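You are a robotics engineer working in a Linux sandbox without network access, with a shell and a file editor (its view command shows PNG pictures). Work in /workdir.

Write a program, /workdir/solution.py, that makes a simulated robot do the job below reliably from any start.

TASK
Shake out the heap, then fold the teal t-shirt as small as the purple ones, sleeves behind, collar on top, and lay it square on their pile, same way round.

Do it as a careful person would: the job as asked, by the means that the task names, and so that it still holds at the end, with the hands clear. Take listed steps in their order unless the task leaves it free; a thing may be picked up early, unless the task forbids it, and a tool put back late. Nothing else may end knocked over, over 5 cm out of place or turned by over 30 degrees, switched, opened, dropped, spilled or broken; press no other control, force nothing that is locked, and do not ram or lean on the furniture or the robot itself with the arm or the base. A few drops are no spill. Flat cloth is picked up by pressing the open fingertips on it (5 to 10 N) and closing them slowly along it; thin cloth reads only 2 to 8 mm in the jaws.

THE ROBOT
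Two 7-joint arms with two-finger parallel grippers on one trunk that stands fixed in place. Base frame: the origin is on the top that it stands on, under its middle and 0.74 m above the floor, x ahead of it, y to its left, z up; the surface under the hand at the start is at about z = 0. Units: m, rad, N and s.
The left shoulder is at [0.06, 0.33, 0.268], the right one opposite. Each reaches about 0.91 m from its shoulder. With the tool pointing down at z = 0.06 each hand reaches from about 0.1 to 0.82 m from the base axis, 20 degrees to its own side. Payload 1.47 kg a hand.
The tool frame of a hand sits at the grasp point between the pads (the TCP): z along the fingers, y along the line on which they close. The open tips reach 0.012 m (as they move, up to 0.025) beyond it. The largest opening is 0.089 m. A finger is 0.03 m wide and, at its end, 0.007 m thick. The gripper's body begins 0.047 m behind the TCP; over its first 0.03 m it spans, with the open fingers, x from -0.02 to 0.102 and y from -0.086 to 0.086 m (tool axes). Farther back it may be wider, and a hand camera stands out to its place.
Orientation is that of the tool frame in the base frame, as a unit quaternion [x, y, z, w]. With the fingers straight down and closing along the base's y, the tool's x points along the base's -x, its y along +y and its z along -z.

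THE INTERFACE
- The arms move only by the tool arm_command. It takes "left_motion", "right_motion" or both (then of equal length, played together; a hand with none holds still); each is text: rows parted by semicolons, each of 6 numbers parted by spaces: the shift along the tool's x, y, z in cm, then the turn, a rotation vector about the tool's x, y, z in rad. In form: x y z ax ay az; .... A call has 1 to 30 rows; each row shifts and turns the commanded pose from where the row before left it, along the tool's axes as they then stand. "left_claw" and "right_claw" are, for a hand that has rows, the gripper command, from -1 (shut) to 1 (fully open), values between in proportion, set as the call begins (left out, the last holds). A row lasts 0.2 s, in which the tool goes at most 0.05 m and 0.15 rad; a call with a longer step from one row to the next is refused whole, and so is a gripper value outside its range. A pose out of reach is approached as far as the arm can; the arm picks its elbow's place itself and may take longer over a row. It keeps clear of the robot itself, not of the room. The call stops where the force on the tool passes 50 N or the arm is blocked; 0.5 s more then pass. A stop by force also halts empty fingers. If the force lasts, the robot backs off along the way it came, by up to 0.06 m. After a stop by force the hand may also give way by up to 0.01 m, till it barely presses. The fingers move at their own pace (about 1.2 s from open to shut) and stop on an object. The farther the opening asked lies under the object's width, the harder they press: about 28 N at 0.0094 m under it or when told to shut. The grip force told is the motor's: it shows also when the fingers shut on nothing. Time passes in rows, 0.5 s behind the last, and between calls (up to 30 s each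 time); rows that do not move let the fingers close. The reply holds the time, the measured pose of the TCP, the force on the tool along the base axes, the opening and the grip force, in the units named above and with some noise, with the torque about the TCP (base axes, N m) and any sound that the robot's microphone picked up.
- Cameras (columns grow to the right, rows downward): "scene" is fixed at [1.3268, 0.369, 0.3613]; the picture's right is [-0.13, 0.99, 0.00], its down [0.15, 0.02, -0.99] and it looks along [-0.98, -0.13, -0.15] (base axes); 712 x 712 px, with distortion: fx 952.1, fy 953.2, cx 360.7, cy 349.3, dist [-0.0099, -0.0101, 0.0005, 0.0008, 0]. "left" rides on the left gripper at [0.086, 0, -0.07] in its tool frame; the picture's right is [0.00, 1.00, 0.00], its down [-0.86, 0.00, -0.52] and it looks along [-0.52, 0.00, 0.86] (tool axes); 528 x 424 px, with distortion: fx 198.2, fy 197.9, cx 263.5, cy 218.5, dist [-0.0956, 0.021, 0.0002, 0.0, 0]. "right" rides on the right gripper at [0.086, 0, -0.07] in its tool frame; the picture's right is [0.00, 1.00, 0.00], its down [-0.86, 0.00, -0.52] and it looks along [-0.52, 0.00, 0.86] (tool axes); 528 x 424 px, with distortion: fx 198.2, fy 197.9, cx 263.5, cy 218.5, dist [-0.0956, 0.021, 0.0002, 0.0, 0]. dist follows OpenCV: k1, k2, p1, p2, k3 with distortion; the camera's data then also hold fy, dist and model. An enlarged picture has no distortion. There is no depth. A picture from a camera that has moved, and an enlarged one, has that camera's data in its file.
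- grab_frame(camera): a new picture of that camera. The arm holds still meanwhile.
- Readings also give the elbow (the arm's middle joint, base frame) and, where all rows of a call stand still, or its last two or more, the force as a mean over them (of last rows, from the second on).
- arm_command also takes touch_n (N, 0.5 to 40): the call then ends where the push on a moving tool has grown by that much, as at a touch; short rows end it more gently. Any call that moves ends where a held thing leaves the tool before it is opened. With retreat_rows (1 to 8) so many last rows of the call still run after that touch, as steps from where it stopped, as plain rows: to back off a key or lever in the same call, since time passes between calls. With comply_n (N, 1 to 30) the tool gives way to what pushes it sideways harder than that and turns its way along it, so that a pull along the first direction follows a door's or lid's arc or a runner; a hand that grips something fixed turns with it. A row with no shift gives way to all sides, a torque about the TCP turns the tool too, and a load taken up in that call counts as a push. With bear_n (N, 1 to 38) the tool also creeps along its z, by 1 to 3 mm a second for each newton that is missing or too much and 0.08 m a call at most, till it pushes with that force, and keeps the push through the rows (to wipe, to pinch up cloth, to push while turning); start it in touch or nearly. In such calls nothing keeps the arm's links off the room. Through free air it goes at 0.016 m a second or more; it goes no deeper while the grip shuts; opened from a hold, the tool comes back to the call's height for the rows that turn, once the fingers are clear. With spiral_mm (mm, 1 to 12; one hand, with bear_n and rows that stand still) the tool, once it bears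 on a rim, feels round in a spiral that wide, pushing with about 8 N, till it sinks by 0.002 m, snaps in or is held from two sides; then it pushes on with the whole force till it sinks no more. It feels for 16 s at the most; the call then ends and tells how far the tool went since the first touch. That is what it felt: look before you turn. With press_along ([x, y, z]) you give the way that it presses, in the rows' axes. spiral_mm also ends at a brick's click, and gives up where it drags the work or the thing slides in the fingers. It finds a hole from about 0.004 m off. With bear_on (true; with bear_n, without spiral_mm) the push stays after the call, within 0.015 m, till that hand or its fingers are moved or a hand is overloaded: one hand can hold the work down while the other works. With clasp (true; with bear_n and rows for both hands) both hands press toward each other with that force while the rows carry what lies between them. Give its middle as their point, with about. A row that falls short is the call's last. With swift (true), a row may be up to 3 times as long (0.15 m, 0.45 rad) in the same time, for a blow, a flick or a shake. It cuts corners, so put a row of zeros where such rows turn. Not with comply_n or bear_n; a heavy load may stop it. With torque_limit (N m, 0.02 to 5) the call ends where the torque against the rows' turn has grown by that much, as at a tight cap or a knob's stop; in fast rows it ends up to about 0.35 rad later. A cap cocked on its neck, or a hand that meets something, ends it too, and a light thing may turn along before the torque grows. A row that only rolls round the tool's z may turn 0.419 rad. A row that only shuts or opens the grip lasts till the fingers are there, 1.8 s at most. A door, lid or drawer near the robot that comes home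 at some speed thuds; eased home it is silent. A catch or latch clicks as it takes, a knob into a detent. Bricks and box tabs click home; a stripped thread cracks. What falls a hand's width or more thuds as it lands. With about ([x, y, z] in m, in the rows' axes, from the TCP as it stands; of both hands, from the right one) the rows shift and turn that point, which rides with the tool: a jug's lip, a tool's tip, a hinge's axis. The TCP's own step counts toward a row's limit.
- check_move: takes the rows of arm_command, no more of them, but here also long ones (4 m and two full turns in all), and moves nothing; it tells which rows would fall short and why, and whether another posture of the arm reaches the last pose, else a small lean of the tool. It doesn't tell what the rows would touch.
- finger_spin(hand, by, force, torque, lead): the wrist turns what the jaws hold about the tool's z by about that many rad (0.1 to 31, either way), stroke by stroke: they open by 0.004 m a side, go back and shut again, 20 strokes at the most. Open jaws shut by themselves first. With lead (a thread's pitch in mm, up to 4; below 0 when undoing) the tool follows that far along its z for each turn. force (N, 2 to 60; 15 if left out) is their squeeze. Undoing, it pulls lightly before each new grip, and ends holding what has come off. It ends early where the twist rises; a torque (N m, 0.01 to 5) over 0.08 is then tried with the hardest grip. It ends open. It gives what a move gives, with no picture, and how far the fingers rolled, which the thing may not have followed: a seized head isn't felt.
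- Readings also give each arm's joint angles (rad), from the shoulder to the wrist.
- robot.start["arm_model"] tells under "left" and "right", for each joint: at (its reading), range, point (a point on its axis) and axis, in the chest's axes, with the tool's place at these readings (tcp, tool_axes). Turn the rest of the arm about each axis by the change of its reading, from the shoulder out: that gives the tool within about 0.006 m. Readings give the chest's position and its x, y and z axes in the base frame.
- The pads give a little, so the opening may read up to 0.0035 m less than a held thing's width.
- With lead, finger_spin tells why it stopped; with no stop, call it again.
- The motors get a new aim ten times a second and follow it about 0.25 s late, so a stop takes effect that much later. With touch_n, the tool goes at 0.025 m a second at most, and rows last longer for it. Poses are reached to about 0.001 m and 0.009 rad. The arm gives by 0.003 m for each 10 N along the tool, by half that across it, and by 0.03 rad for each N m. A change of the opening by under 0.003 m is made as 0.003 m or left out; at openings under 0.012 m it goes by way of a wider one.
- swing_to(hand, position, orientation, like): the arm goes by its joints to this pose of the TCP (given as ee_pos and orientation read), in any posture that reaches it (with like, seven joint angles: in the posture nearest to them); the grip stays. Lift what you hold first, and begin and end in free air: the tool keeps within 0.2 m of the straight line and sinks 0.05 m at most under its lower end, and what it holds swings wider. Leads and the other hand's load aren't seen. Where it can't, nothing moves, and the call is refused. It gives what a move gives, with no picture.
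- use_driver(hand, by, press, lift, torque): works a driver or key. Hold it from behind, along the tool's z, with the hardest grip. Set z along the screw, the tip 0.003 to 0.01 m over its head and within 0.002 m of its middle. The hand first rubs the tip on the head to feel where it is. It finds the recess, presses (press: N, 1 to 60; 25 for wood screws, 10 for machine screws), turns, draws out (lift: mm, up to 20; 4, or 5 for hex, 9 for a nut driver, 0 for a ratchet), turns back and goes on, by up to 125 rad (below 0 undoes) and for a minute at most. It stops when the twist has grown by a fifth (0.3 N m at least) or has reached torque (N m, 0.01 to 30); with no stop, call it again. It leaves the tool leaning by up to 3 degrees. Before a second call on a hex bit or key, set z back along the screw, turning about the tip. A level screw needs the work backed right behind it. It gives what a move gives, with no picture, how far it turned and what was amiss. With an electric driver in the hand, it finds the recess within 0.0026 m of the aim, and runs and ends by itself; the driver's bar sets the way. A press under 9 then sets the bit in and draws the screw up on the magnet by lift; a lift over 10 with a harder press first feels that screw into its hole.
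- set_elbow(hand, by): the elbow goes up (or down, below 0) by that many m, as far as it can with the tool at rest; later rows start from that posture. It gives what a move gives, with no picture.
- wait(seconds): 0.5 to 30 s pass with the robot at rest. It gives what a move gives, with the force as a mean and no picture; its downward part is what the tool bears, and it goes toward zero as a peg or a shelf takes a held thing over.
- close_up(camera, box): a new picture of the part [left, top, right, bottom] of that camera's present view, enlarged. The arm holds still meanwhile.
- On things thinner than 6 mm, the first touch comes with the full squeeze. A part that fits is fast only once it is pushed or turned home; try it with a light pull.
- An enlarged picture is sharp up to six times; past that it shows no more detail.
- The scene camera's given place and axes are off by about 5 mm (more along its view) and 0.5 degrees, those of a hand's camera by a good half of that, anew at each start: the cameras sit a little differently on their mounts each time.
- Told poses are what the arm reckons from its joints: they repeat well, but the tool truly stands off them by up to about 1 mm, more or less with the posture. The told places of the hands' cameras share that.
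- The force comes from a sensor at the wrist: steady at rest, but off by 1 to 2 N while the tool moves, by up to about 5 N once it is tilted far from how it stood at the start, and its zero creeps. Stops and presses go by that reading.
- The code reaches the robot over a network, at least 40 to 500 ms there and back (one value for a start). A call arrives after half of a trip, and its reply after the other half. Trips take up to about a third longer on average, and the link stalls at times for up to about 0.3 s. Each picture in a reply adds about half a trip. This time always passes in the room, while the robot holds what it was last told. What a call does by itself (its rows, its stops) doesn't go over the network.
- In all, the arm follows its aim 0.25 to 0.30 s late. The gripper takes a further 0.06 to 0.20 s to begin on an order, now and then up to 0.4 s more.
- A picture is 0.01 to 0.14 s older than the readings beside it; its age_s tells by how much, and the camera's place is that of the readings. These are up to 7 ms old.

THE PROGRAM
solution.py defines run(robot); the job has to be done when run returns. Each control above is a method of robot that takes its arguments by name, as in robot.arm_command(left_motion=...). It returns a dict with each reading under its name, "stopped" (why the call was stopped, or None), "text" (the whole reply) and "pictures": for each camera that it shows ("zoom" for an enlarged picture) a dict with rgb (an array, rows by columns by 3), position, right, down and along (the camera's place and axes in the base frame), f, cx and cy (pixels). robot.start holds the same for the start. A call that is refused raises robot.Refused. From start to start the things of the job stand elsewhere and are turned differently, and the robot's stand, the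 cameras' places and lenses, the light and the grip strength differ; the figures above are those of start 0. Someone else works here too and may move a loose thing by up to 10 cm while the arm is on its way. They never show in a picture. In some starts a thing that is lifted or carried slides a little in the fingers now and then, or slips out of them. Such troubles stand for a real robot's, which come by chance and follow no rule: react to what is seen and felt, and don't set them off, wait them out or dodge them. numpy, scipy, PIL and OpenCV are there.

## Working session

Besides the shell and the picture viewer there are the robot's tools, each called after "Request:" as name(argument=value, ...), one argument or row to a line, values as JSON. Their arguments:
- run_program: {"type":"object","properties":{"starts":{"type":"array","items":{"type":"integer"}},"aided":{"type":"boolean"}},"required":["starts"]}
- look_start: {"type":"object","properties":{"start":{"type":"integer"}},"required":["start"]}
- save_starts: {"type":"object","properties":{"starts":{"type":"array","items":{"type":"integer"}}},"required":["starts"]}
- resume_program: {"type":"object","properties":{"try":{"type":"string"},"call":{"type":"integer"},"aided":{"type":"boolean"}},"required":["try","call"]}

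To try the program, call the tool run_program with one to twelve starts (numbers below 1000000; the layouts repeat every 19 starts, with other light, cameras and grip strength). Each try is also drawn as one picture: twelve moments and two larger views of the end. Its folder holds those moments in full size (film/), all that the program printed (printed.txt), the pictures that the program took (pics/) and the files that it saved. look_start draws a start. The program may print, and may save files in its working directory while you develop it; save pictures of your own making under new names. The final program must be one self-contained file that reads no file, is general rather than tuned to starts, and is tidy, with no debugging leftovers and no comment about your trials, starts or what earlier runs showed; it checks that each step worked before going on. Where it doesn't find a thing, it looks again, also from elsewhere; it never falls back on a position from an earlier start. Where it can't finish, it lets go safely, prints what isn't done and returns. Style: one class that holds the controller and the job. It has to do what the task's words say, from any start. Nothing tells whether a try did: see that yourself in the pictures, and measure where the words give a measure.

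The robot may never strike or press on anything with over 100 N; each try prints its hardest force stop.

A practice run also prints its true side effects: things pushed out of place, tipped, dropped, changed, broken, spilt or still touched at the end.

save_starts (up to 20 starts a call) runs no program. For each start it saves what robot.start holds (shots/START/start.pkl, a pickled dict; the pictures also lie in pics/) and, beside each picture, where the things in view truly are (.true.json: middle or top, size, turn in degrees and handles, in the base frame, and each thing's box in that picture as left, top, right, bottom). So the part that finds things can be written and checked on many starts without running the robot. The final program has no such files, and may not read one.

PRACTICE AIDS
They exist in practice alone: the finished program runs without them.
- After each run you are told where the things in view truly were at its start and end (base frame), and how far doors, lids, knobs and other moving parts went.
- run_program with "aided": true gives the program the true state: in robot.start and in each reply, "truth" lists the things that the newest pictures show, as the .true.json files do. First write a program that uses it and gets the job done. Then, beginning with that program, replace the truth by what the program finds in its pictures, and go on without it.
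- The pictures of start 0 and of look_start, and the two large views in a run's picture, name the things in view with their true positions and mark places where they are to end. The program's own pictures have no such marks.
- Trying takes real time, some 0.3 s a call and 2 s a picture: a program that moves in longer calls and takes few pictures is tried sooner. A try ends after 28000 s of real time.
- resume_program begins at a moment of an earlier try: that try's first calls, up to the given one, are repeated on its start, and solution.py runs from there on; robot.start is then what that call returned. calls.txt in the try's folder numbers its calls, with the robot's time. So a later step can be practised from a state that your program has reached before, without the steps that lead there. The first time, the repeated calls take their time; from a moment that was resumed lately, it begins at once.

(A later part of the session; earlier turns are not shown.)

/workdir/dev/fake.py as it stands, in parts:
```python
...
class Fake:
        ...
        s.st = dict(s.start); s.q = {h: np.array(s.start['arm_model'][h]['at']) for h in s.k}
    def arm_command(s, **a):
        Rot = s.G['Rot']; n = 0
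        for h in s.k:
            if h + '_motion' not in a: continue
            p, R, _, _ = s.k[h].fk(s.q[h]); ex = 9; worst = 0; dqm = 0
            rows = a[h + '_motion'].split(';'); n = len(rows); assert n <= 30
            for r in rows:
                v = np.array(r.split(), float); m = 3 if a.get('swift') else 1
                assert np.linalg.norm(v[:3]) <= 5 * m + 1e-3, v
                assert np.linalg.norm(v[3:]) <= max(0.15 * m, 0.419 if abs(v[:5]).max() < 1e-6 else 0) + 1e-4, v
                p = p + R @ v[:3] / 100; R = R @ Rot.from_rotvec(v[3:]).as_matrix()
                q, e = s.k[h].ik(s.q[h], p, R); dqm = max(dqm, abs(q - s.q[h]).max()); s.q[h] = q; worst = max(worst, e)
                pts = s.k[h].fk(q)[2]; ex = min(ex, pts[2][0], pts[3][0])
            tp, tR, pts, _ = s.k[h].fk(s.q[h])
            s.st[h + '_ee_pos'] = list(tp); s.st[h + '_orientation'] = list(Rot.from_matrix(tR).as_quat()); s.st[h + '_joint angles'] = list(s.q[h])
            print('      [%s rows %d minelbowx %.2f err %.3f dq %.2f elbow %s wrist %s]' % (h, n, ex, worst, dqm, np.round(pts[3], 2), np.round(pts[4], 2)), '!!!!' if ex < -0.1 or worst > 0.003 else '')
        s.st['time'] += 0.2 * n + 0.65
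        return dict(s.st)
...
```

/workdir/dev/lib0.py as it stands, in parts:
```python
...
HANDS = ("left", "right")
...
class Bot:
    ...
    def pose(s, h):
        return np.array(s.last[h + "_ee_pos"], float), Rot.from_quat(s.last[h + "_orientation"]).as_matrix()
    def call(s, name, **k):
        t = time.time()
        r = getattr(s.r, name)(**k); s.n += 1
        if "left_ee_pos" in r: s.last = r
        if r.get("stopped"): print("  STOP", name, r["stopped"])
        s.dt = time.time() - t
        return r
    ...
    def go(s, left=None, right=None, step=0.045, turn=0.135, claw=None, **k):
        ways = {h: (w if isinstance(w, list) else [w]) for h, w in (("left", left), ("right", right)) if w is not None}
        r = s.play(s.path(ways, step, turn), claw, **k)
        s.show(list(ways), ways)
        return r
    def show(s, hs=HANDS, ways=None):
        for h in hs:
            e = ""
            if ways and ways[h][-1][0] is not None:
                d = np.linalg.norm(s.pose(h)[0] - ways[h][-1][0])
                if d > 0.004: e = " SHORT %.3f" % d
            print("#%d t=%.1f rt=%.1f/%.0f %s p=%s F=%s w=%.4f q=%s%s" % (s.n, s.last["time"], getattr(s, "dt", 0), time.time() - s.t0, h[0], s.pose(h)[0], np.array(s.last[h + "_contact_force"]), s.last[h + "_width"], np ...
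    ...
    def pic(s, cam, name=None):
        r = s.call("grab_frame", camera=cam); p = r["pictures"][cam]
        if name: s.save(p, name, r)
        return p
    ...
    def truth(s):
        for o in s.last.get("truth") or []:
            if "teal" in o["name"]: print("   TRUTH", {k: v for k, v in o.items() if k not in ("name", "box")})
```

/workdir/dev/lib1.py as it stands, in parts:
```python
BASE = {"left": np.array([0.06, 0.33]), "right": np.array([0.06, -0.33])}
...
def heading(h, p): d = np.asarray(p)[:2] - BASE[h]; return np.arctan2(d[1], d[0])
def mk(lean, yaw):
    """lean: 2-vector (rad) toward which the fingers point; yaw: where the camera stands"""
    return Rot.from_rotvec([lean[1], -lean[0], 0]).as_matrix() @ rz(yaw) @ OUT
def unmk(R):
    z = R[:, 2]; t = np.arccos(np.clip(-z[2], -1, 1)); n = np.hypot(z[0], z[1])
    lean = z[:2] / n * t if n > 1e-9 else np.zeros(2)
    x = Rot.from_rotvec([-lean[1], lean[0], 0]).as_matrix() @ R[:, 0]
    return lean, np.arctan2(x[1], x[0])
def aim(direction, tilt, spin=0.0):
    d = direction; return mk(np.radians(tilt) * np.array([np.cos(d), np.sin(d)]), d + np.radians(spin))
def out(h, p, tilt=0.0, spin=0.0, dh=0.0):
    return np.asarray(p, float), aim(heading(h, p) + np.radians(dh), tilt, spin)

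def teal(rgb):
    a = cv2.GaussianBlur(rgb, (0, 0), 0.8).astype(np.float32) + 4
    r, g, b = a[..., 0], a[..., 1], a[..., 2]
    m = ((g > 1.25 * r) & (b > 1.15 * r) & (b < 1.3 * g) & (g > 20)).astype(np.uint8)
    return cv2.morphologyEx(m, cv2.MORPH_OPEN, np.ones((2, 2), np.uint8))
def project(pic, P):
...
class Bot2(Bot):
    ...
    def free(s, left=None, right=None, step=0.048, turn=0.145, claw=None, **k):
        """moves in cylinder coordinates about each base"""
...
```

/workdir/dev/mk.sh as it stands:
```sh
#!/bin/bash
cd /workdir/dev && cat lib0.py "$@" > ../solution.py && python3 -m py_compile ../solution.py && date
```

View /workdir/tmp/a.jpg

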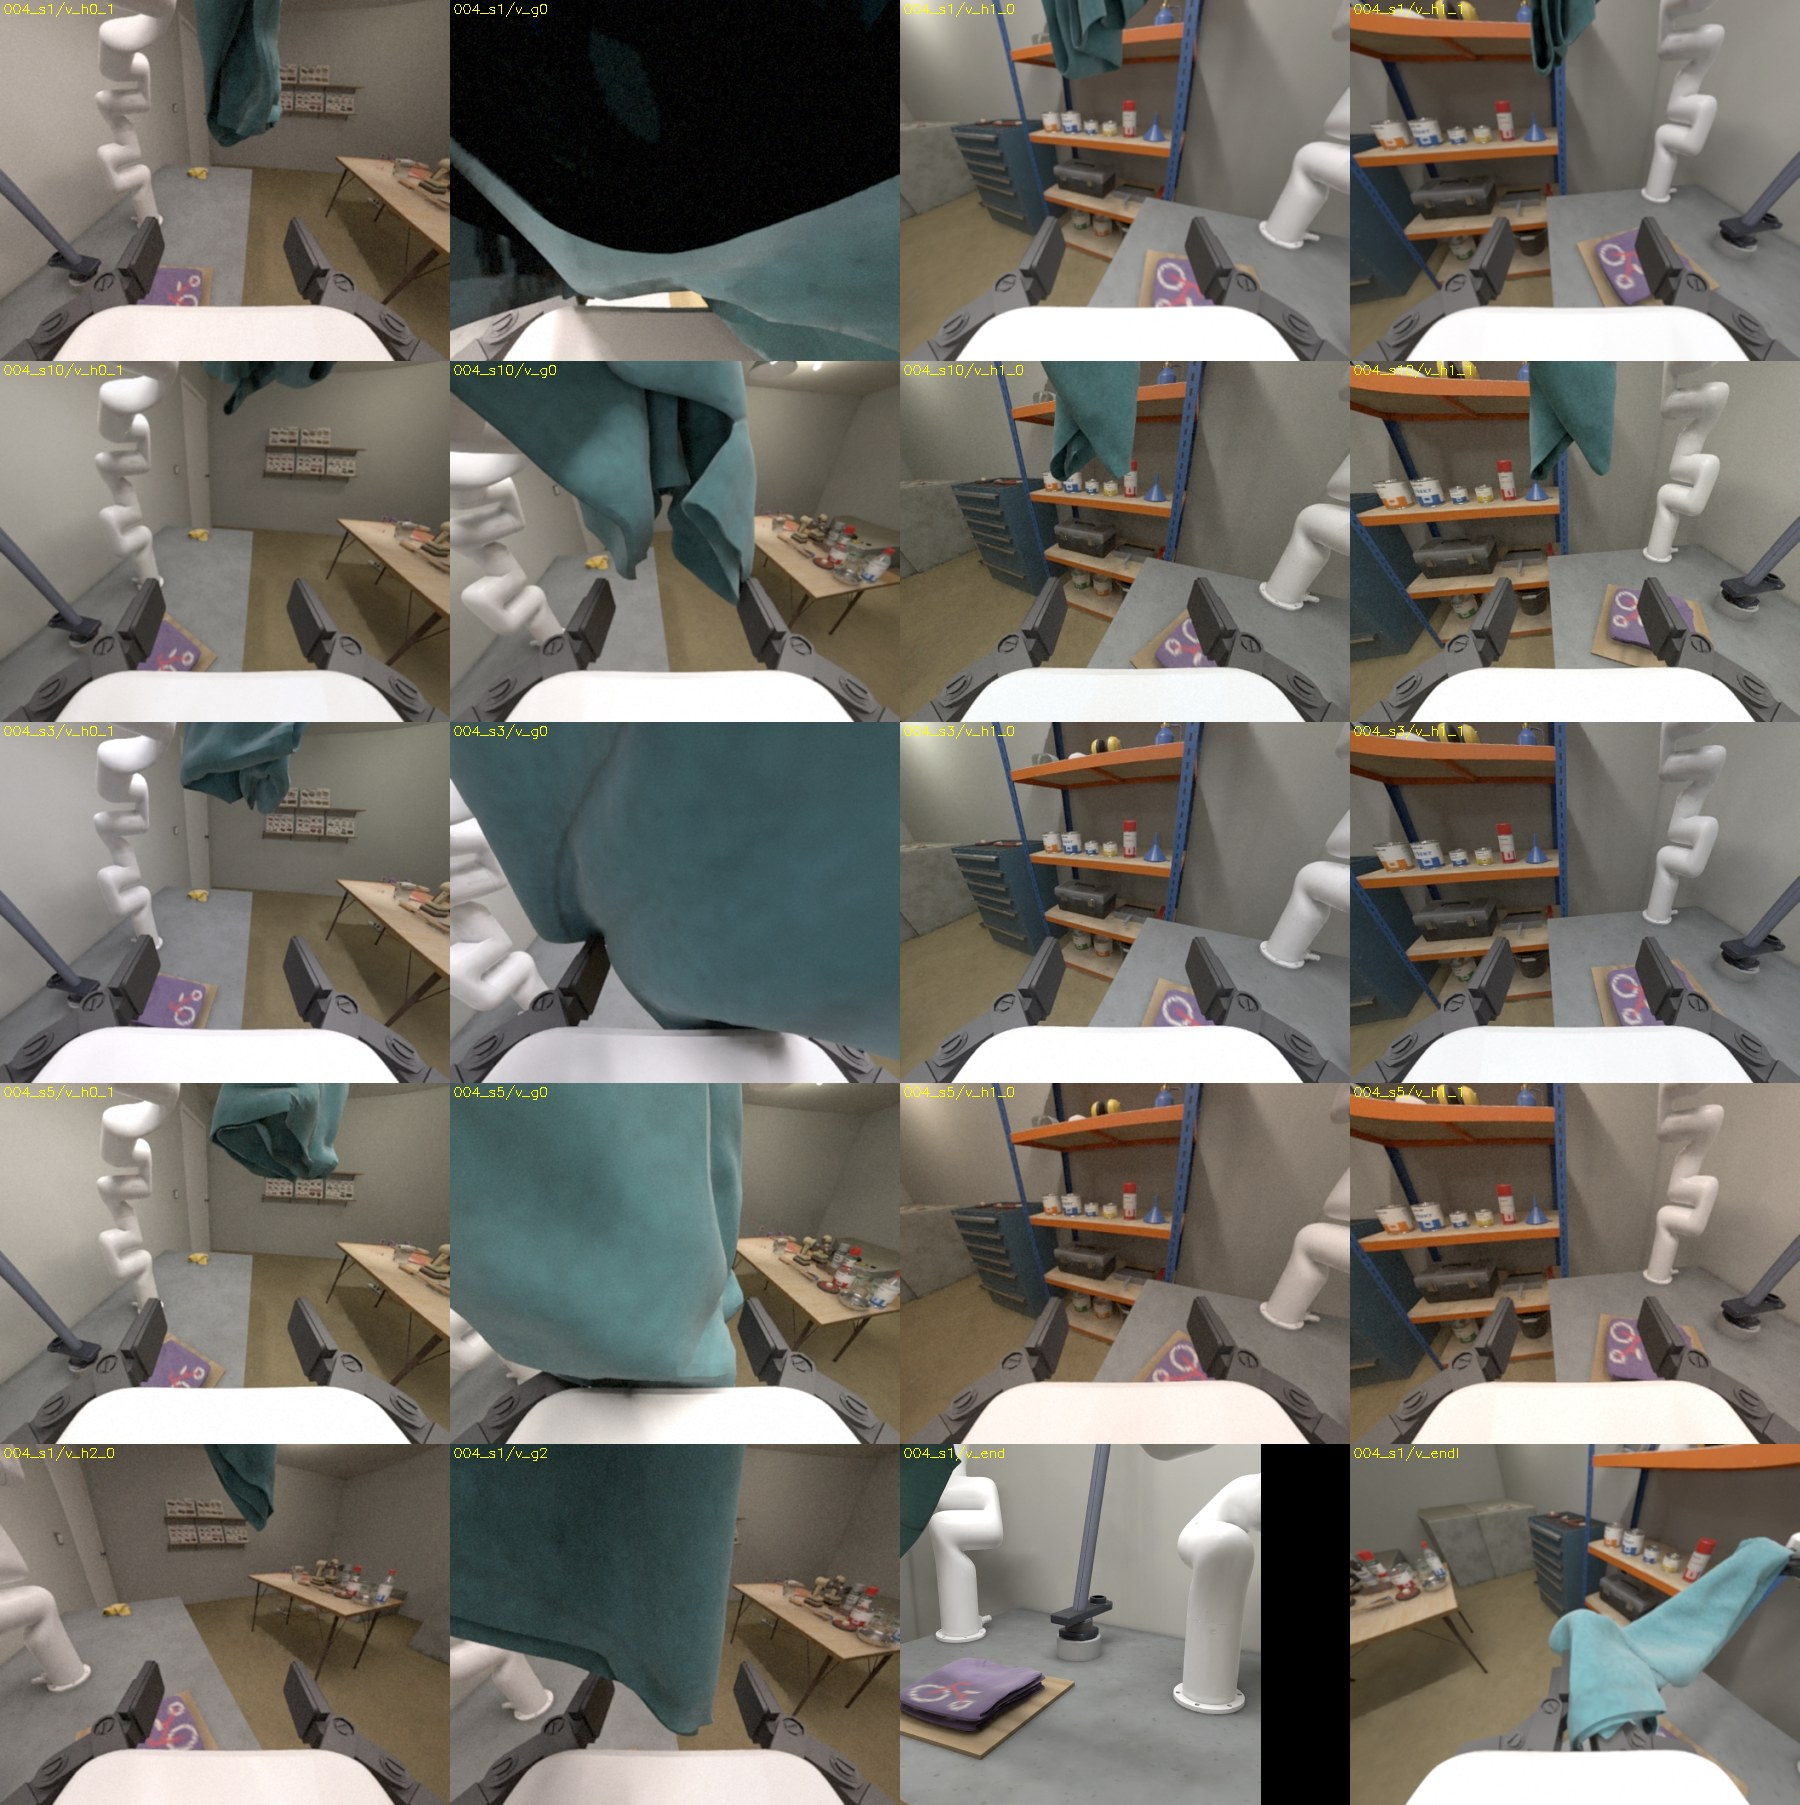

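```bash
cd /workdir/dev && cat > lib2.py <<'EOF'

DRY = globals().get("DRY", False)
if not DRY:
    import builtins, traceback
    _log = open("log.txt", "a")
    def print(*a): builtins.print(*a, file=_log, flush=True)
FAST = dict(step=0.11, turn=0.33, swift=True)
MED = dict(step=0.075, turn=0.25, swift=True)
def T(b):
    t = [o for o in b.last.get("truth") or [] if "teal" in o["name"]]
    return t[0] if t else None
def unit(v): v = np.asarray(v, float); return v / np.linalg.norm(v)
def dirv(a): return np.array([np.cos(a), np.sin(a)])
def P3(p, z): return np.array([p[0], p[1], z])
RES = 0.002
class Top:
    def __init__(s, pic, box=(-0.1, 0.66, 0.05, 0.95), z=0.006):
        s.x0, s.y0 = box[0], box[2]
        X, Y = np.meshgrid(np.arange(box[0], box[1], RES), np.arange(box[2], box[3], RES), indexing="ij")
        u, v, s.ok = project(pic, np.stack([X, Y, X * 0 + z], -1))
        s.rgb = cv2.remap(pic["rgb"], u.astype(np.float32), v.astype(np.float32), cv2.INTER_LINEAR) * s.ok[..., None].astype(np.uint8)
        m = teal(s.rgb); n, lab, st, _ = cv2.connectedComponentsWithStats(cv2.morphologyEx(m, cv2.MORPH_CLOSE, np.ones((5, 5), np.uint8)))
        s.mask = (lab == 1 + np.argmax(st[1:, 4])).astype(np.uint8) if n > 1 else m
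        s.pts = np.argwhere(s.mask) * RES + [s.x0, s.y0]
    def px(s, p): return int(round((p[1] - s.y0) / RES)), int(round((p[0] - s.x0) / RES))
    def draw(s, name, truth=None, marks=()):
        im = s.rgb[:, :, ::-1].copy()
        if truth:
            for p, c in zip(truth["own_corners"] + [truth["neck"]], [(0, 0, 255), (0, 128, 255), (255, 0, 0), (255, 0, 255), (0, 255, 255)]): cv2.circle(im, s.px(p), 4, c, 1)
            cv2.putText(im, "%.2f" % truth["lies_open"], (5, 35), 0, 0.6, (255, 255, 255), 1)
        for p in marks: cv2.drawMarker(im, s.px(p), (0, 255, 0), cv2.MARKER_CROSS, 9)
        cv2.imwrite(name + ".png", im)

def reach_tilt(h, p):
    r = np.linalg.norm(np.asarray(p)[:2] - BASE[h])
    for t in range(0, 91, 2):
        a = np.radians(t); wr = r - 0.247 * np.sin(a) - 0.02; wz = p[2] + 0.247 * np.cos(a) - 0.268
        if np.hypot(wr, wz) < 0.635: return t
    return 90
def hold(h, p, yaw=None, tilt=None):
    a = heading(h, p); t = reach_tilt(h, p) if tilt is None else tilt
    return np.asarray(p, float), mk(np.radians(t) * dirv(a), a if yaw is None else yaw)
def jaw_yaw(h, p, close_dir, prefer=0.0):
    a = heading(h, p) + prefer; y = close_dir + np.pi / 2
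    return a + (y - a + np.pi / 2) % np.pi - np.pi / 2

class Bot3(Bot2):
    def yaw(s, h): return unmk(s.pose(h)[1])[1]
    def still(s, hands, n, claw=None, **k):
        a = {}
        for h in hands:
            a[h + "_motion"] = ";".join(["%.2f 0 0 0 0 0" % (0.02 * (-1) ** i) for i in range(n)])
            if claw is not None: a[h + "_claw"] = claw
        r = s.call("arm_command", **a, **k); s.show(hands); return r
    def view(s, name, at=(0.33, 0.5), h="left", z=0.5, box=(-0.1, 0.66, 0.05, 0.95), marks=()):
        a = heading(h, at); p = P3(np.array(at) - 0.07 * dirv(a), z)
        s.free(**{h: (p, aim(a, 16))}, claw={h: 1}, **FAST)
        t = Top(s.pic(h, name), box); t.draw("t_" + name, T(s)); s.truth(); return t
    def pinch(s, spots, width=0.05, force=7):
        """spots: {hand: (xy, close_dir)}"""
        c = width / 0.089 * 2 - 1; ways = {}
        for h, (p, cd) in spots.items():
            y = jaw_yaw(h, p, cd); lo = hold(h, P3(p, 0.035), y)
            ways[h] = [hold(h, P3(p, 0.12), y), lo]
        s.free(**{h: w[0] for h, w in ways.items()}, claw={h: c for h in spots}, **FAST)
        s.go(**{h: w[1] for h, w in ways.items()})
        s.still(list(spots), 3, bear_n=force)
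        s.still(list(spots), 6, -1, bear_n=force)
    def drop(s, hands):
        s.still(hands, 2, 0.0)
        s.go(**{h: (s.pose(h)[0] + [0, 0, 0.1], None) for h in hands})
def far_end(t, p0, inset=0.02):
    d = np.linalg.norm(t.pts - p0, axis=1); tip = t.pts[d > d.max() - 0.004].mean(0)
    near = t.pts[np.linalg.norm(t.pts - tip, axis=1) < 0.05]; u = unit(near.mean(0) - tip)
    return tip + inset * u, np.arctan2(u[1], u[0])
def guard(f):
    def run(robot):
        try: f(robot)
        except Exception:
            if DRY: raise
            print(traceback.format_exc())
    return run
EOF
cat > e3.py <<'EOF'
@guard
def run(robot):
    b = Bot3(robot)
    var = int(robot.start["left_ee_pos"][0] * 1e4) % 2; print("variant", var)
    c = np.array(T(b)["centre"]); c[2] = T(b)["top_z"] - 0.02
    b.free(left=out("left", c + [0, 0, 0.12], 0, 60), right=out("right", [0.42, -0.1, 0.35], 10), claw={"left": 0.0}, **FAST)
    b.go(left=(c, None)); b.still(["left"], 4, -1)
    def lay(n, y1, z0):
        ways = [hold("left", [0.4, 0.4, 0.3]), hold("left", [0.4, 0.28, z0 + 0.06])]
        b.free(left=ways, **MED)
        p = b.pose("left")[0]
        b.go(left=[(p - [0, 0, 0.0], None), (p + [0, 0, -0.12], None), (p, None)] , step=0.13, swift=True)
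        b.truth()
        b.free(left=[hold("left", [0.4, 0.28, z0 - 0.03]), hold("left", [0.38, y1 - 0.1, 0.1]), hold("left", [0.36, y1, 0.04])], step=0.06, swift=True)
    lay(0, 0.65, 0.4); b.drop(["left"])
    t = b.view("a0")
    p, a = far_end(t, np.array([0.36, 0.65])) if not DRY else (np.array([0.4, 0.3]), 1.0)
    t.draw("t_a0", T(b), [p])
    b.pinch({"left": (p, a + var * np.pi / 2)})
    lay(1, 0.76, 0.5); b.drop(["left"])
    t = b.view("a1")
    p, a = far_end(t, np.array([0.36, 0.76])) if not DRY else (np.array([0.4, 0.3]), 1.0)
    q, a2 = far_end(t, p) if not DRY else (np.array([0.36, 0.76]), 1.0)
    t.draw("t_a1", T(b), [p, q])
    b.pinch({"left": (q, a2 + var * np.pi / 2), "right": (p, a + var * np.pi / 2)})
    span = np.linalg.norm(p - q); print("span", span)
    def both(x, y, z, sp): return {"left": hold("left", [x, y + sp, z]), "right": hold("right", [x, y, z])}
    def seq(L): return {h: [w[h] for w in L] for h in HANDS}
    b.free(**seq([both(0.42, 0.15, 0.25, span - 0.01), both(0.5, -0.05, 0.5, span)]), **MED)
    b.truth()
    b.still(HANDS, 2)
    b.go(left=(b.pose("left")[0] + [0, 0.015, 0], None)); span += 0.015
    b.free(**seq([both(0.62, 0.1, 0.42, span), both(0.63, 0.24, 0.12, span)]), **MED)
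    b.truth()
    b.free(**seq([both(0.56, 0.25, 0.05, span), both(0.26, 0.25, 0.04, span)]))
    b.drop(HANDS)
    b.free(right=out("right", [0.42, -0.1, 0.35], 10), **FAST)
    t = b.view("a2")
EOF
./mk.sh lib1.py kin.py lib2.py e3.py && python3 fake.py | grep -v TRUTH | grep -E "^ +\[|SHORT" | cut -c1-170
```

```text
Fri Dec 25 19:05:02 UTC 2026
      [left rows 8 minelbowx -0.10 err 0.000 dq 0.22 elbow [-0.06  0.24  0.53] wrist [0.26 0.38 0.47]] 
      [right rows 8 minelbowx -0.02 err 0.000 dq 0.29 elbow [ 0.02 -0.35  0.56] wrist [ 0.32 -0.16  0.58]] 
      [left rows 3 minelbowx -0.09 err 0.000 dq 0.17 elbow [-0.01  0.27  0.55] wrist [0.26 0.38 0.35]] 
      [left rows 4 minelbowx -0.05 err 0.000 dq 0.00 elbow [-0.01  0.27  0.55] wrist [0.26 0.38 0.35]] 
      [left rows 8 minelbowx -0.07 err 0.000 dq 0.21 elbow [0.01 0.31 0.56] wrist [0.32 0.28 0.71]] 
      [left rows 3 minelbowx -0.07 err 0.000 dq 0.44 elbow [0.01 0.31 0.56] wrist [0.32 0.28 0.71]] 
      [left rows 12 minelbowx -0.07 err 0.000 dq 0.18 elbow [0.15 0.41 0.54] wrist [0.31 0.59 0.29]] 
      [left rows 2 minelbowx 0.12 err 0.000 dq 0.00 elbow [0.15 0.41 0.54] wrist [0.31 0.59 0.29]] 
      [left rows 3 minelbowx 0.06 err 0.000 dq 0.10 elbow [0.1  0.37 0.56] wrist [0.31 0.59 0.39]] 
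      [left rows 4 minelbowx -0.13 err 0.000 dq 0.33 elbow [-0.09  0.25  0.51] wrist [0.15 0.39 0.72]] !!!!
      [left rows 5 minelbowx -0.13 err 0.000 dq 0.25 elbow [0.03 0.28 0.56] wrist [0.32 0.29 0.37]] !!!!
      [left rows 2 minelbowx 0.02 err 0.000 dq 0.21 elbow [0.11 0.32 0.56] wrist [0.32 0.31 0.28]] 
      [left rows 3 minelbowx 0.06 err 0.000 dq 0.00 elbow [0.11 0.32 0.56] wrist [0.32 0.31 0.28]] 
      [left rows 6 minelbowx 0.06 err 0.000 dq 0.00 elbow [0.11 0.32 0.56] wrist [0.32 0.31 0.28]] 
      [left rows 8 minelbowx -0.05 err 0.000 dq 0.46 elbow [0.07 0.31 0.56] wrist [0.32 0.28 0.81]] 
      [left rows 3 minelbowx -0.05 err 0.000 dq 0.63 elbow [0.07 0.31 0.56] wrist [0.32 0.28 0.81]] 
      [left rows 15 minelbowx -0.04 err 0.000 dq 0.28 elbow [0.15 0.48 0.51] wrist [0.31 0.7  0.29]] 
      [left rows 2 minelbowx 0.13 err 0.000 dq 0.00 elbow [0.15 0.48 0.51] wrist [0.31 0.7  0.29]] 
      [left rows 3 minelbowx 0.10 err 0.000 dq 0.08 elbow [0.13 0.44 0.54] wrist [0.32 0.7  0.39]] 
      [left rows 5 minelbowx -0.08 err 0.000 dq 0.30 elbow [-0.05  0.19  0.51] wrist [0.16 0.38 0.72]] 
      [left rows 5 minelbowx -0.06 err 0.000 dq 0.32 elbow [0.13 0.45 0.53] wrist [0.31 0.7  0.37]] 
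      [right rows 5 minelbowx 0.03 err 0.000 dq 0.27 elbow [ 0.2  -0.13  0.44] wrist [0.34 0.17 0.34]] 
      [left rows 2 minelbowx 0.11 err 0.000 dq 0.10 elbow [0.15 0.48 0.51] wrist [0.31 0.7  0.28]] 
      [right rows 2 minelbowx 0.19 err 0.000 dq 0.08 elbow [ 0.21 -0.11  0.41] wrist [0.34 0.17 0.25]] 
      [left rows 3 minelbowx 0.12 err 0.000 dq 0.00 elbow [0.15 0.48 0.51] wrist [0.31 0.7  0.28]] 
      [right rows 3 minelbowx 0.20 err 0.000 dq 0.00 elbow [ 0.21 -0.11  0.41] wrist [0.34 0.17 0.25]] 
      [left rows 6 minelbowx 0.12 err 0.000 dq 0.00 elbow [0.15 0.48 0.51] wrist [0.31 0.7  0.28]] 
      [right rows 6 minelbowx 0.20 err 0.000 dq 0.00 elbow [ 0.21 -0.11  0.41] wrist [0.34 0.17 0.25]] 
      [left rows 9 minelbowx 0.04 err 0.000 dq 0.24 elbow [0.11 0.34 0.56] wrist [0.41 0.39 0.74]] 
      [right rows 9 minelbowx 0.06 err 0.000 dq 0.20 elbow [ 0.11 -0.3   0.56] wrist [ 0.37 -0.13  0.71]] 
      [left rows 2 minelbowx 0.06 err 0.000 dq 0.00 elbow [0.11 0.34 0.56] wrist [0.41 0.39 0.74]] 
      [right rows 2 minelbowx 0.06 err 0.000 dq 0.00 elbow [ 0.11 -0.3   0.56] wrist [ 0.37 -0.13  0.71]] 
      [left rows 1 minelbowx 0.06 err 0.000 dq 0.03 elbow [0.11 0.34 0.56] wrist [0.41 0.41 0.74]] 
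      [left rows 8 minelbowx 0.07 err 0.000 dq 0.22 elbow [0.23 0.49 0.45] wrist [0.53 0.66 0.35]] 
      [right rows 8 minelbowx 0.08 err 0.000 dq 0.26 elbow [ 0.26 -0.15  0.4 ] wrist [0.48 0.08 0.26]] 
      [left rows 10 minelbowx 0.08 err 0.000 dq 0.16 elbow [0.1  0.45 0.54] wrist [0.22 0.66 0.29]] 
      [right rows 10 minelbowx 0.16 err 0.000 dq 0.07 elbow [ 0.17 -0.12  0.45] wrist [0.25 0.18 0.29]] 
      [left rows 2 minelbowx 0.08 err 0.000 dq 0.00 elbow [0.1  0.45 0.54] wrist [0.22 0.66 0.29]] 
      [right rows 2 minelbowx 0.16 err 0.000 dq 0.00 elbow [ 0.17 -0.12  0.45] wrist [0.25 0.18 0.29]] 
      [left rows 3 minelbowx 0.06 err 0.000 dq 0.10 elbow [0.09 0.39 0.56] wrist [0.23 0.66 0.39]] 
      [right rows 3 minelbowx 0.15 err 0.000 dq 0.07 elbow [ 0.16 -0.15  0.48] wrist [0.24 0.18 0.39]] 
      [right rows 5 minelbowx -0.02 err 0.000 dq 0.21 elbow [ 0.02 -0.35  0.56] wrist [ 0.32 -0.16  0.58]] 
      [left rows 5 minelbowx -0.05 err 0.000 dq 0.28 elbow [-0.02  0.17  0.5 ] wrist [0.17 0.37 0.72]] 
```

```bash
cd /workdir/dev && sed -i 's/at=(0.33, 0.5), h="left", z=0.5/at=(0.37, 0.53), h="left", z=0.5/; s/np.array(at) - 0.07 \* dirv(a)/np.array(at) - 0.03 * dirv(a)/; s/(p, aim(a, 16))/(p, aim(a, 12))/' lib2.py && ./mk.sh lib1.py kin.py lib2.py e3.py && python3 fake.py | grep '!!!'
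```

```text
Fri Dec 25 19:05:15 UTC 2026
```

Request:
run_program(
  starts=[0,1,3,5,11,12],
  aided=true,
)

```text
start 0: the program ran to its end; ended at 65 s after 35 calls; force stops 0; side effects: none; picture: runs/005_start0/film.png
truly, at the start (base frame, m): teal painting t-shirt middle [0.326, 0.416, 0.032], its own corners (two of the hem, then the upper outer ends) [[0.259, 0.417, 0.002], [0.313, 0.42, 0.001], [0.369, 0.322, 0.001], [0.268, 0.497, 0.001]], the middle of its top edge [0.421, 0.394, 0.002], 21% lying open; folded purple t-shirt middle [0.32, 0.047, 0.04], turned 95.0 degrees; folded purple t-shirt middle [0.308, 0.04, 0.019], turned 92.0 degrees; t-shirt board middle [0.315, 0.042, 0.005], turned 93.0 degrees
truly, at the end (base frame, m): teal painting t-shirt middle [0.341, 0.465, 0.008], its own corners (two of the hem, then the upper outer ends) [[0.557, 0.332, 0.014], [0.524, 0.638, 0.01], [0.205, 0.68, 0.014], [0.244, 0.227, 0.003]], the middle of its top edge [0.284, 0.446, 0.002], 74% lying open; folded purple t-shirt middle [0.32, 0.047, 0.04], turned 95.0 degrees; folded purple t-shirt middle [0.308, 0.04, 0.019], turned 92.0 degrees; t-shirt board middle [0.315, 0.042, 0.005], turned 93.0 degrees

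start 1: the program ran to its end; ended at 65 s after 35 calls; force stops 0; side effects: none; picture: runs/005_start1/film.png
truly, at the start (base frame, m): teal painting t-shirt middle [0.329, 0.399, 0.032], its own corners (two of the hem, then the upper outer ends) [[0.314, 0.361, 0.001], [0.312, 0.413, 0.001], [0.32, 0.515, 0.003], [0.391, 0.36, 0.001]], the middle of its top edge [0.326, 0.434, 0.05], 19% lying open; folded purple t-shirt middle [0.316, -0.002, 0.04], turned 99.0 degrees; folded purple t-shirt middle [0.304, -0.013, 0.019], turned 97.0 degrees; t-shirt board middle [0.311, -0.007, 0.005], turned 98.0 degrees
truly, at the end (base frame, m): teal painting t-shirt middle [0.348, 0.484, 0.006], its own corners (two of the hem, then the upper outer ends) [[0.255, 0.731, 0.013], [0.45, 0.525, 0.011], [0.264, 0.216, 0.009], [0.528, 0.615, 0.011]], the middle of its top edge [0.459, 0.364, 0.002], 63% lying open; folded purple t-shirt middle [0.316, -0.002, 0.04], turned 99.0 degrees; folded purple t-shirt middle [0.304, -0.013, 0.019], turned 97.0 degrees; t-shirt board middle [0.311, -0.007, 0.005], turned 98.0 degrees

start 3: the program ran to its end; ended at 81 s after 35 calls; force stops 0; side effects: none; picture: runs/005_start3/film.png
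truly, at the start (base frame, m): teal painting t-shirt middle [0.324, 0.404, 0.032], its own corners (two of the hem, then the upper outer ends) [[0.391, 0.403, 0.002], [0.337, 0.4, 0.001], [0.281, 0.498, 0.001], [0.382, 0.323, 0.001]], the middle of its top edge [0.229, 0.426, 0.002], 20% lying open; folded purple t-shirt middle [0.305, 0.047, 0.04], turned 87.0 degrees; folded purple t-shirt middle [0.295, 0.046, 0.019], turned 85.0 degrees; t-shirt board middle [0.299, 0.042, 0.005], turned 86.0 degrees
truly, at the end (base frame, m): teal painting t-shirt middle [0.341, 0.492, 0.006], its own corners (two of the hem, then the upper outer ends) [[0.544, 0.657, 0.01], [0.537, 0.345, 0.014], [0.246, 0.261, 0.006], [0.25, 0.653, 0.023]], the middle of its top edge [0.327, 0.472, 0.002], 72% lying open; folded purple t-shirt middle [0.305, 0.047, 0.04], turned 87.0 degrees; folded purple t-shirt middle [0.295, 0.046, 0.019], turned 85.0 degrees; t-shirt board middle [0.299, 0.042, 0.005], turned 86.0 degrees

start 5: the program ran to its end; ended at 80 s after 35 calls; force stops 0; side effects: none; picture: runs/005_start5/film.png
truly, at the start (base frame, m): teal painting t-shirt middle [0.321, 0.421, 0.032], its own corners (two of the hem, then the upper outer ends) [[0.336, 0.459, 0.001], [0.338, 0.407, 0.001], [0.33, 0.305, 0.003], [0.259, 0.46, 0.001]], the middle of its top edge [0.324, 0.386, 0.05], 20% lying open; folded purple t-shirt middle [0.314, 0.029, 0.04], turned 68.0 degrees; folded purple t-shirt middle [0.305, 0.025, 0.019], turned 65.0 degrees; t-shirt board middle [0.308, 0.026, 0.005], turned 67.0 degrees
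truly, at the end (base frame, m): teal painting t-shirt middle [0.33, 0.462, 0.008], its own corners (two of the hem, then the upper outer ends) [[0.424, 0.496, 0.019], [0.271, 0.687, 0.011], [0.497, 0.611, 0.006], [0.233, 0.205, 0.006]], the middle of its top edge [0.448, 0.352, 0.002], 62% lying open; folded purple t-shirt middle [0.314, 0.029, 0.04], turned 68.0 degrees; folded purple t-shirt middle [0.305, 0.025, 0.019], turned 65.0 degrees; t-shirt board middle [0.308, 0.026, 0.005], turned 67.0 degrees

start 11: the program ran to its end; ended at 68 s after 35 calls; force stops 0; side effects: none; picture: runs/005_start11/film.png
truly, at the start (base frame, m): teal painting t-shirt middle [0.329, 0.399, 0.032], its own corners (two of the hem, then the upper outer ends) [[0.314, 0.361, 0.001], [0.312, 0.413, 0.001], [0.32, 0.515, 0.003], [0.391, 0.36, 0.001]], the middle of its top edge [0.326, 0.434, 0.05], 19% lying open; folded purple t-shirt middle [0.329, 0.006, 0.04], turned 97.0 degrees; folded purple t-shirt middle [0.317, -0.003, 0.019], turned 94.0 degrees; t-shirt board middle [0.324, 0.001, 0.005], turned 95.0 degrees
truly, at the end (base frame, m): teal painting t-shirt middle [0.456, 0.673, 0.013], its own corners (two of the hem, then the upper outer ends) [[0.35, 0.835, 0.011], [0.397, 0.78, 0.043], [0.496, 0.563, 0.038], [0.468, 0.625, 0.023]], the middle of its top edge [0.511, 0.549, 0.002], 34% lying open; folded purple t-shirt middle [0.329, 0.006, 0.04], turned 97.0 degrees; folded purple t-shirt middle [0.317, -0.003, 0.019], turned 94.0 degrees; t-shirt board middle [0.324, 0.001, 0.005], turned 95.0 degrees

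start 12: the program ran to its end; ended at 72 s after 35 calls; force stops 0; side effects: none; picture: runs/005_start12/film.png
truly, at the start (base frame, m): teal painting t-shirt middle [0.326, 0.416, 0.032], its own corners (two of the hem, then the upper outer ends) [[0.259, 0.417, 0.002], [0.313, 0.42, 0.001], [0.369, 0.322, 0.001], [0.268, 0.497, 0.001]], the middle of its top edge [0.421, 0.394, 0.002], 21% lying open; folded purple t-shirt middle [0.365, 0.034, 0.04], turned 81.0 degrees; folded purple t-shirt middle [0.355, 0.038, 0.019], turned 79.0 degrees; t-shirt board middle [0.359, 0.031, 0.005], turned 80.0 degrees
truly, at the end (base frame, m): teal painting t-shirt middle [0.452, 0.667, 0.002], its own corners (two of the hem, then the upper outer ends) [[0.595, 0.687, -0.093], [0.508, 0.76, 0.015], [0.225, 0.623, 0.009], [0.571, 0.639, -0.102]], the middle of its top edge [0.43, 0.753, 0.008], 33% lying open; folded purple t-shirt middle [0.365, 0.034, 0.04], turned 81.0 degrees; folded purple t-shirt middle [0.355, 0.038, 0.019], turned 79.0 degrees; t-shirt board middle [0.359, 0.031, 0.005], turned 80.0 degrees
```

```bash
cd /workdir; cut -c1-110 runs/005_start0/log.txt | grep -v TRUTH; python3 dev/mont.py runs/005_start*/t_a?.png -c 6 -w 330 -H 280 -g 1.2
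```

```text
variant 1
#1 t=2.3 rt=2.2/2 l p=[0.326 0.416 0.22 ] F=[0.  0.  0.1] w=0.0441 q=[-0.53 -0.69  0.19  2.65  0.13  1.18  0.9
#1 t=2.3 rt=2.2/2 r p=[ 0.419 -0.1    0.35 ] F=[-0.1  0.  -0.2] w=0.0888 q=[ 0.48 -0.32  0.08  2.07  0.03  1.2
#2 t=3.5 rt=3.6/6 l p=[0.326 0.416 0.101] F=[0.4 0.5 0.3] w=0.0441 q=[-0.53 -0.46  0.24  2.87  0.16  0.73  0.9
#3 t=6.5 rt=20.0/26 l p=[0.327 0.416 0.1  ] F=[ 0.   0.1 -0.1] w=0.0045 q=[-0.53 -0.46  0.24  2.87  0.16  0.73
#4 t=8.7 rt=18.3/44 l p=[0.398 0.28  0.459] F=[ 0.1 -0.2 -0.8] w=0.0045 q=[-0.15 -0.37  0.21  1.73  0.07  1.78
#5 t=9.9 rt=8.0/52 l p=[0.399 0.28  0.46 ] F=[0.3 0.6 0. ] w=0.0045 q=[-0.13 -0.37  0.2   1.73  0.07  1.78 -0.
#6 t=12.9 rt=20.0/72 l p=[0.36  0.649 0.038] F=[ 0.1 -0.5  0.5] w=0.0039 q=[-0.62  0.25 -0.19  2.36  0.09  0.5
#7 t=14.6 rt=12.7/85 l p=[0.36  0.649 0.039] F=[-0.1  0.1  0.2] w=0.0441 q=[-0.62  0.25 -0.19  2.36  0.08  0.5
#8 t=15.8 rt=7.2/92 l p=[0.358 0.648 0.138] F=[ 0.1 -0.2 -0.5] w=0.0441 q=[-0.6   0.02 -0.22  2.3   0.    0.83
#9 t=17.2 rt=2.9/95 l p=[0.344 0.514 0.5  ] F=[ 0.3 -0.7 -0.5] w=0.0888 q=[-0.51 -0.49 -0.04  1.77 -0.02  1.66
#10 pic a0 rt=1.6 (424, 528, 3)
#11 t=19.0 rt=1.4/98 l p=[0.486 0.467 0.121] F=[ 0.6 -0.1  0.3] w=0.0495 q=[-0.16  0.08 -0.15  2.28  0.01  0.7
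#12 t=20.0 rt=3.6/102 l p=[0.486 0.466 0.034] F=[-0.1 -0.6  0.1] w=0.0495 q=[-0.18  0.28 -0.13  2.33  0.07  0.
#13 t=21.2 rt=7.0/108 l p=[0.486 0.467 0.027] F=[-0.1  0.6  3.8] w=0.0501 q=[-0.18  0.3  -0.13  2.34  0.07  0.
#14 t=24.6 rt=24.1/133 l p=[0.488 0.467 0.029] F=[1.1 0.9 6.6] w=0.0036 q=[-0.18  0.29 -0.12  2.33  0.08  0.51
#15 t=27.0 rt=18.2/151 l p=[0.401 0.28  0.555] F=[ 0.4 -0.2 -0.7] w=0.0036 q=[ 0.   -0.14  0.12  1.19  0.02  2
#16 t=28.5 rt=6.9/158 l p=[0.401 0.28  0.556] F=[ 0.1  0.1 -0.7] w=0.0036 q=[ 0.01 -0.14  0.11  1.19  0.02  2.
#17 t=32.1 rt=21.7/179 l p=[0.36 0.76 0.04] F=[ 0.1 -0.7 -0.1] w=0.0036 q=[-0.61  0.48 -0.37  2.02  0.27  0.68
#18 t=33.8 rt=10.9/190 l p=[0.36  0.759 0.039] F=[ 0.1 -0.1  0. ] w=0.0444 q=[-0.61  0.49 -0.37  2.01  0.27  0
#19 t=35.0 rt=6.6/197 l p=[0.36  0.759 0.14 ] F=[-0.3  0.1 -0.4] w=0.0444 q=[-0.56  0.3  -0.43  1.95  0.15  0.
#20 t=36.6 rt=1.2/198 l p=[0.344 0.514 0.499] F=[ 0.1 -0.5 -0.7] w=0.0885 q=[-0.36 -0.5  -0.13  1.77 -0.08  1.
#21 pic a1 rt=1.3 (424, 528, 3)
#22 t=38.6 rt=1.6/201 l p=[0.372 0.759 0.121] F=[0.  0.7 0.5] w=0.0504 q=[-0.6   0.35 -0.37  1.93  0.16  0.89 
#22 t=38.6 rt=1.6/201 r p=[0.473 0.354 0.124] F=[0.  0.3 1. ] w=0.0501 q=[ 0.87  0.92  0.21  1.27 -0.38  0.31 
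#23 t=39.6 rt=4.1/205 l p=[0.375 0.758 0.035] F=[0.6 0.3 0.1] w=0.0504 q=[-0.63  0.51 -0.32  2.    0.25  0.67 
#23 t=39.6 rt=4.1/205 r p=[0.468 0.357 0.037] F=[-1.3 -1.2  5. ] w=0.0504 q=[ 0.9   1.1   0.18  1.19 -0.39  0.
#24 t=40.8 rt=6.9/212 l p=[0.374 0.758 0.026] F=[-0.2  0.   1. ] w=0.0504 q=[-0.64  0.52 -0.31  2.    0.26  0.
#24 t=40.8 rt=6.9/212 r p=[0.468 0.358 0.033] F=[-1.4  0.   3.9] w=0.0507 q=[ 0.9   1.11  0.18  1.18 -0.39  0.
#25 t=47.4 rt=45.7/258 l p=[0.374 0.76  0.027] F=[-1.1  0.2  7.5] w=0.0051 q=[-0.64  0.52 -0.31  1.99  0.26  0
#25 t=47.4 rt=45.7/258 r p=[0.472 0.361 0.031] F=[-1.  -1.1  7. ] w=0.0039 q=[ 0.9   1.13  0.18  1.15 -0.39  0
span 0.4156456495782029
#26 t=50.8 rt=21.8/280 l p=[0.502 0.365 0.495] F=[ 0.7 -0.9 -0.5] w=0.0051 q=[-0.12  0.02  0.04  1.24  0.    1
#26 t=50.8 rt=21.8/280 r p=[ 0.499 -0.048  0.497] F=[-0.3  1.2 -1. ] w=0.0039 q=[ 0.54  0.02  0.04  1.34 -0.01
#27 t=52.6 rt=9.6/289 l p=[0.502 0.365 0.495] F=[ 0.3 -0.9 -0.2] w=0.0051 q=[-0.12  0.02  0.04  1.24  0.    1.
#27 t=52.6 rt=9.6/289 r p=[ 0.499 -0.048  0.497] F=[-0.4  1.1 -1. ] w=0.0039 q=[ 0.54  0.02  0.04  1.34 -0.01 
#28 t=53.4 rt=5.6/295 l p=[0.501 0.379 0.495] F=[ 0.2 -2.1 -0.1] w=0.0051 q=[-0.13  0.02  0.02  1.23  0.    1.
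#29 t=55.8 rt=13.6/308 l p=[0.629 0.672 0.119] F=[ 0.4 -0.9 -1.4] w=0.0051 q=[-0.43  0.73 -0.16  1.34  0.12  1
#29 t=55.8 rt=13.6/308 r p=[0.63  0.239 0.118] F=[-0.5  1.3 -1.4] w=0.0039 q=[ 0.75  0.94  0.04  1.27 -0.1   0
#30 t=58.7 rt=17.7/326 l p=[0.261 0.677 0.04 ] F=[ 0.1 -0.8  0. ] w=0.0051 q=[-0.62  0.16 -0.41  2.5   0.14  0
#30 t=58.7 rt=17.7/326 r p=[0.259 0.248 0.042] F=[ 0.2  0.  -0.1] w=0.0039 q=[ 1.08  0.71  0.2   1.59 -0.17  0
#31 t=60.3 rt=8.6/335 l p=[0.261 0.678 0.04 ] F=[0.2 0.  0.1] w=0.0441 q=[-0.62  0.16 -0.41  2.5   0.14  0.5  
#31 t=60.3 rt=8.6/335 r p=[0.26  0.248 0.042] F=[-0.1 -0.5 -0.2] w=0.0441 q=[ 1.07  0.71  0.2   1.59 -0.17  0.
#32 t=61.8 rt=6.5/341 l p=[0.261 0.678 0.141] F=[0.  0.  0.1] w=0.0441 q=[-0.6  -0.11 -0.44  2.43 -0.06  0.82 
#32 t=61.8 rt=6.5/341 r p=[0.26  0.248 0.142] F=[ 0.  -0.3 -0.1] w=0.0441 q=[ 1.06  0.57  0.23  1.52 -0.14  1.
#33 t=63.5 rt=1.3/343 r p=[ 0.421 -0.1    0.35 ] F=[ 0.2 -0.2  0.3] w=0.0441 q=[ 0.66 -0.32 -0.08  2.06 -0.03 
#34 t=64.9 rt=1.1/344 l p=[0.344 0.515 0.5  ] F=[ 0.2 -0.4  0. ] w=0.0885 q=[-0.43 -0.49 -0.09  1.76 -0.06  1.
#35 pic a2 rt=1.8 (424, 528, 3)
```

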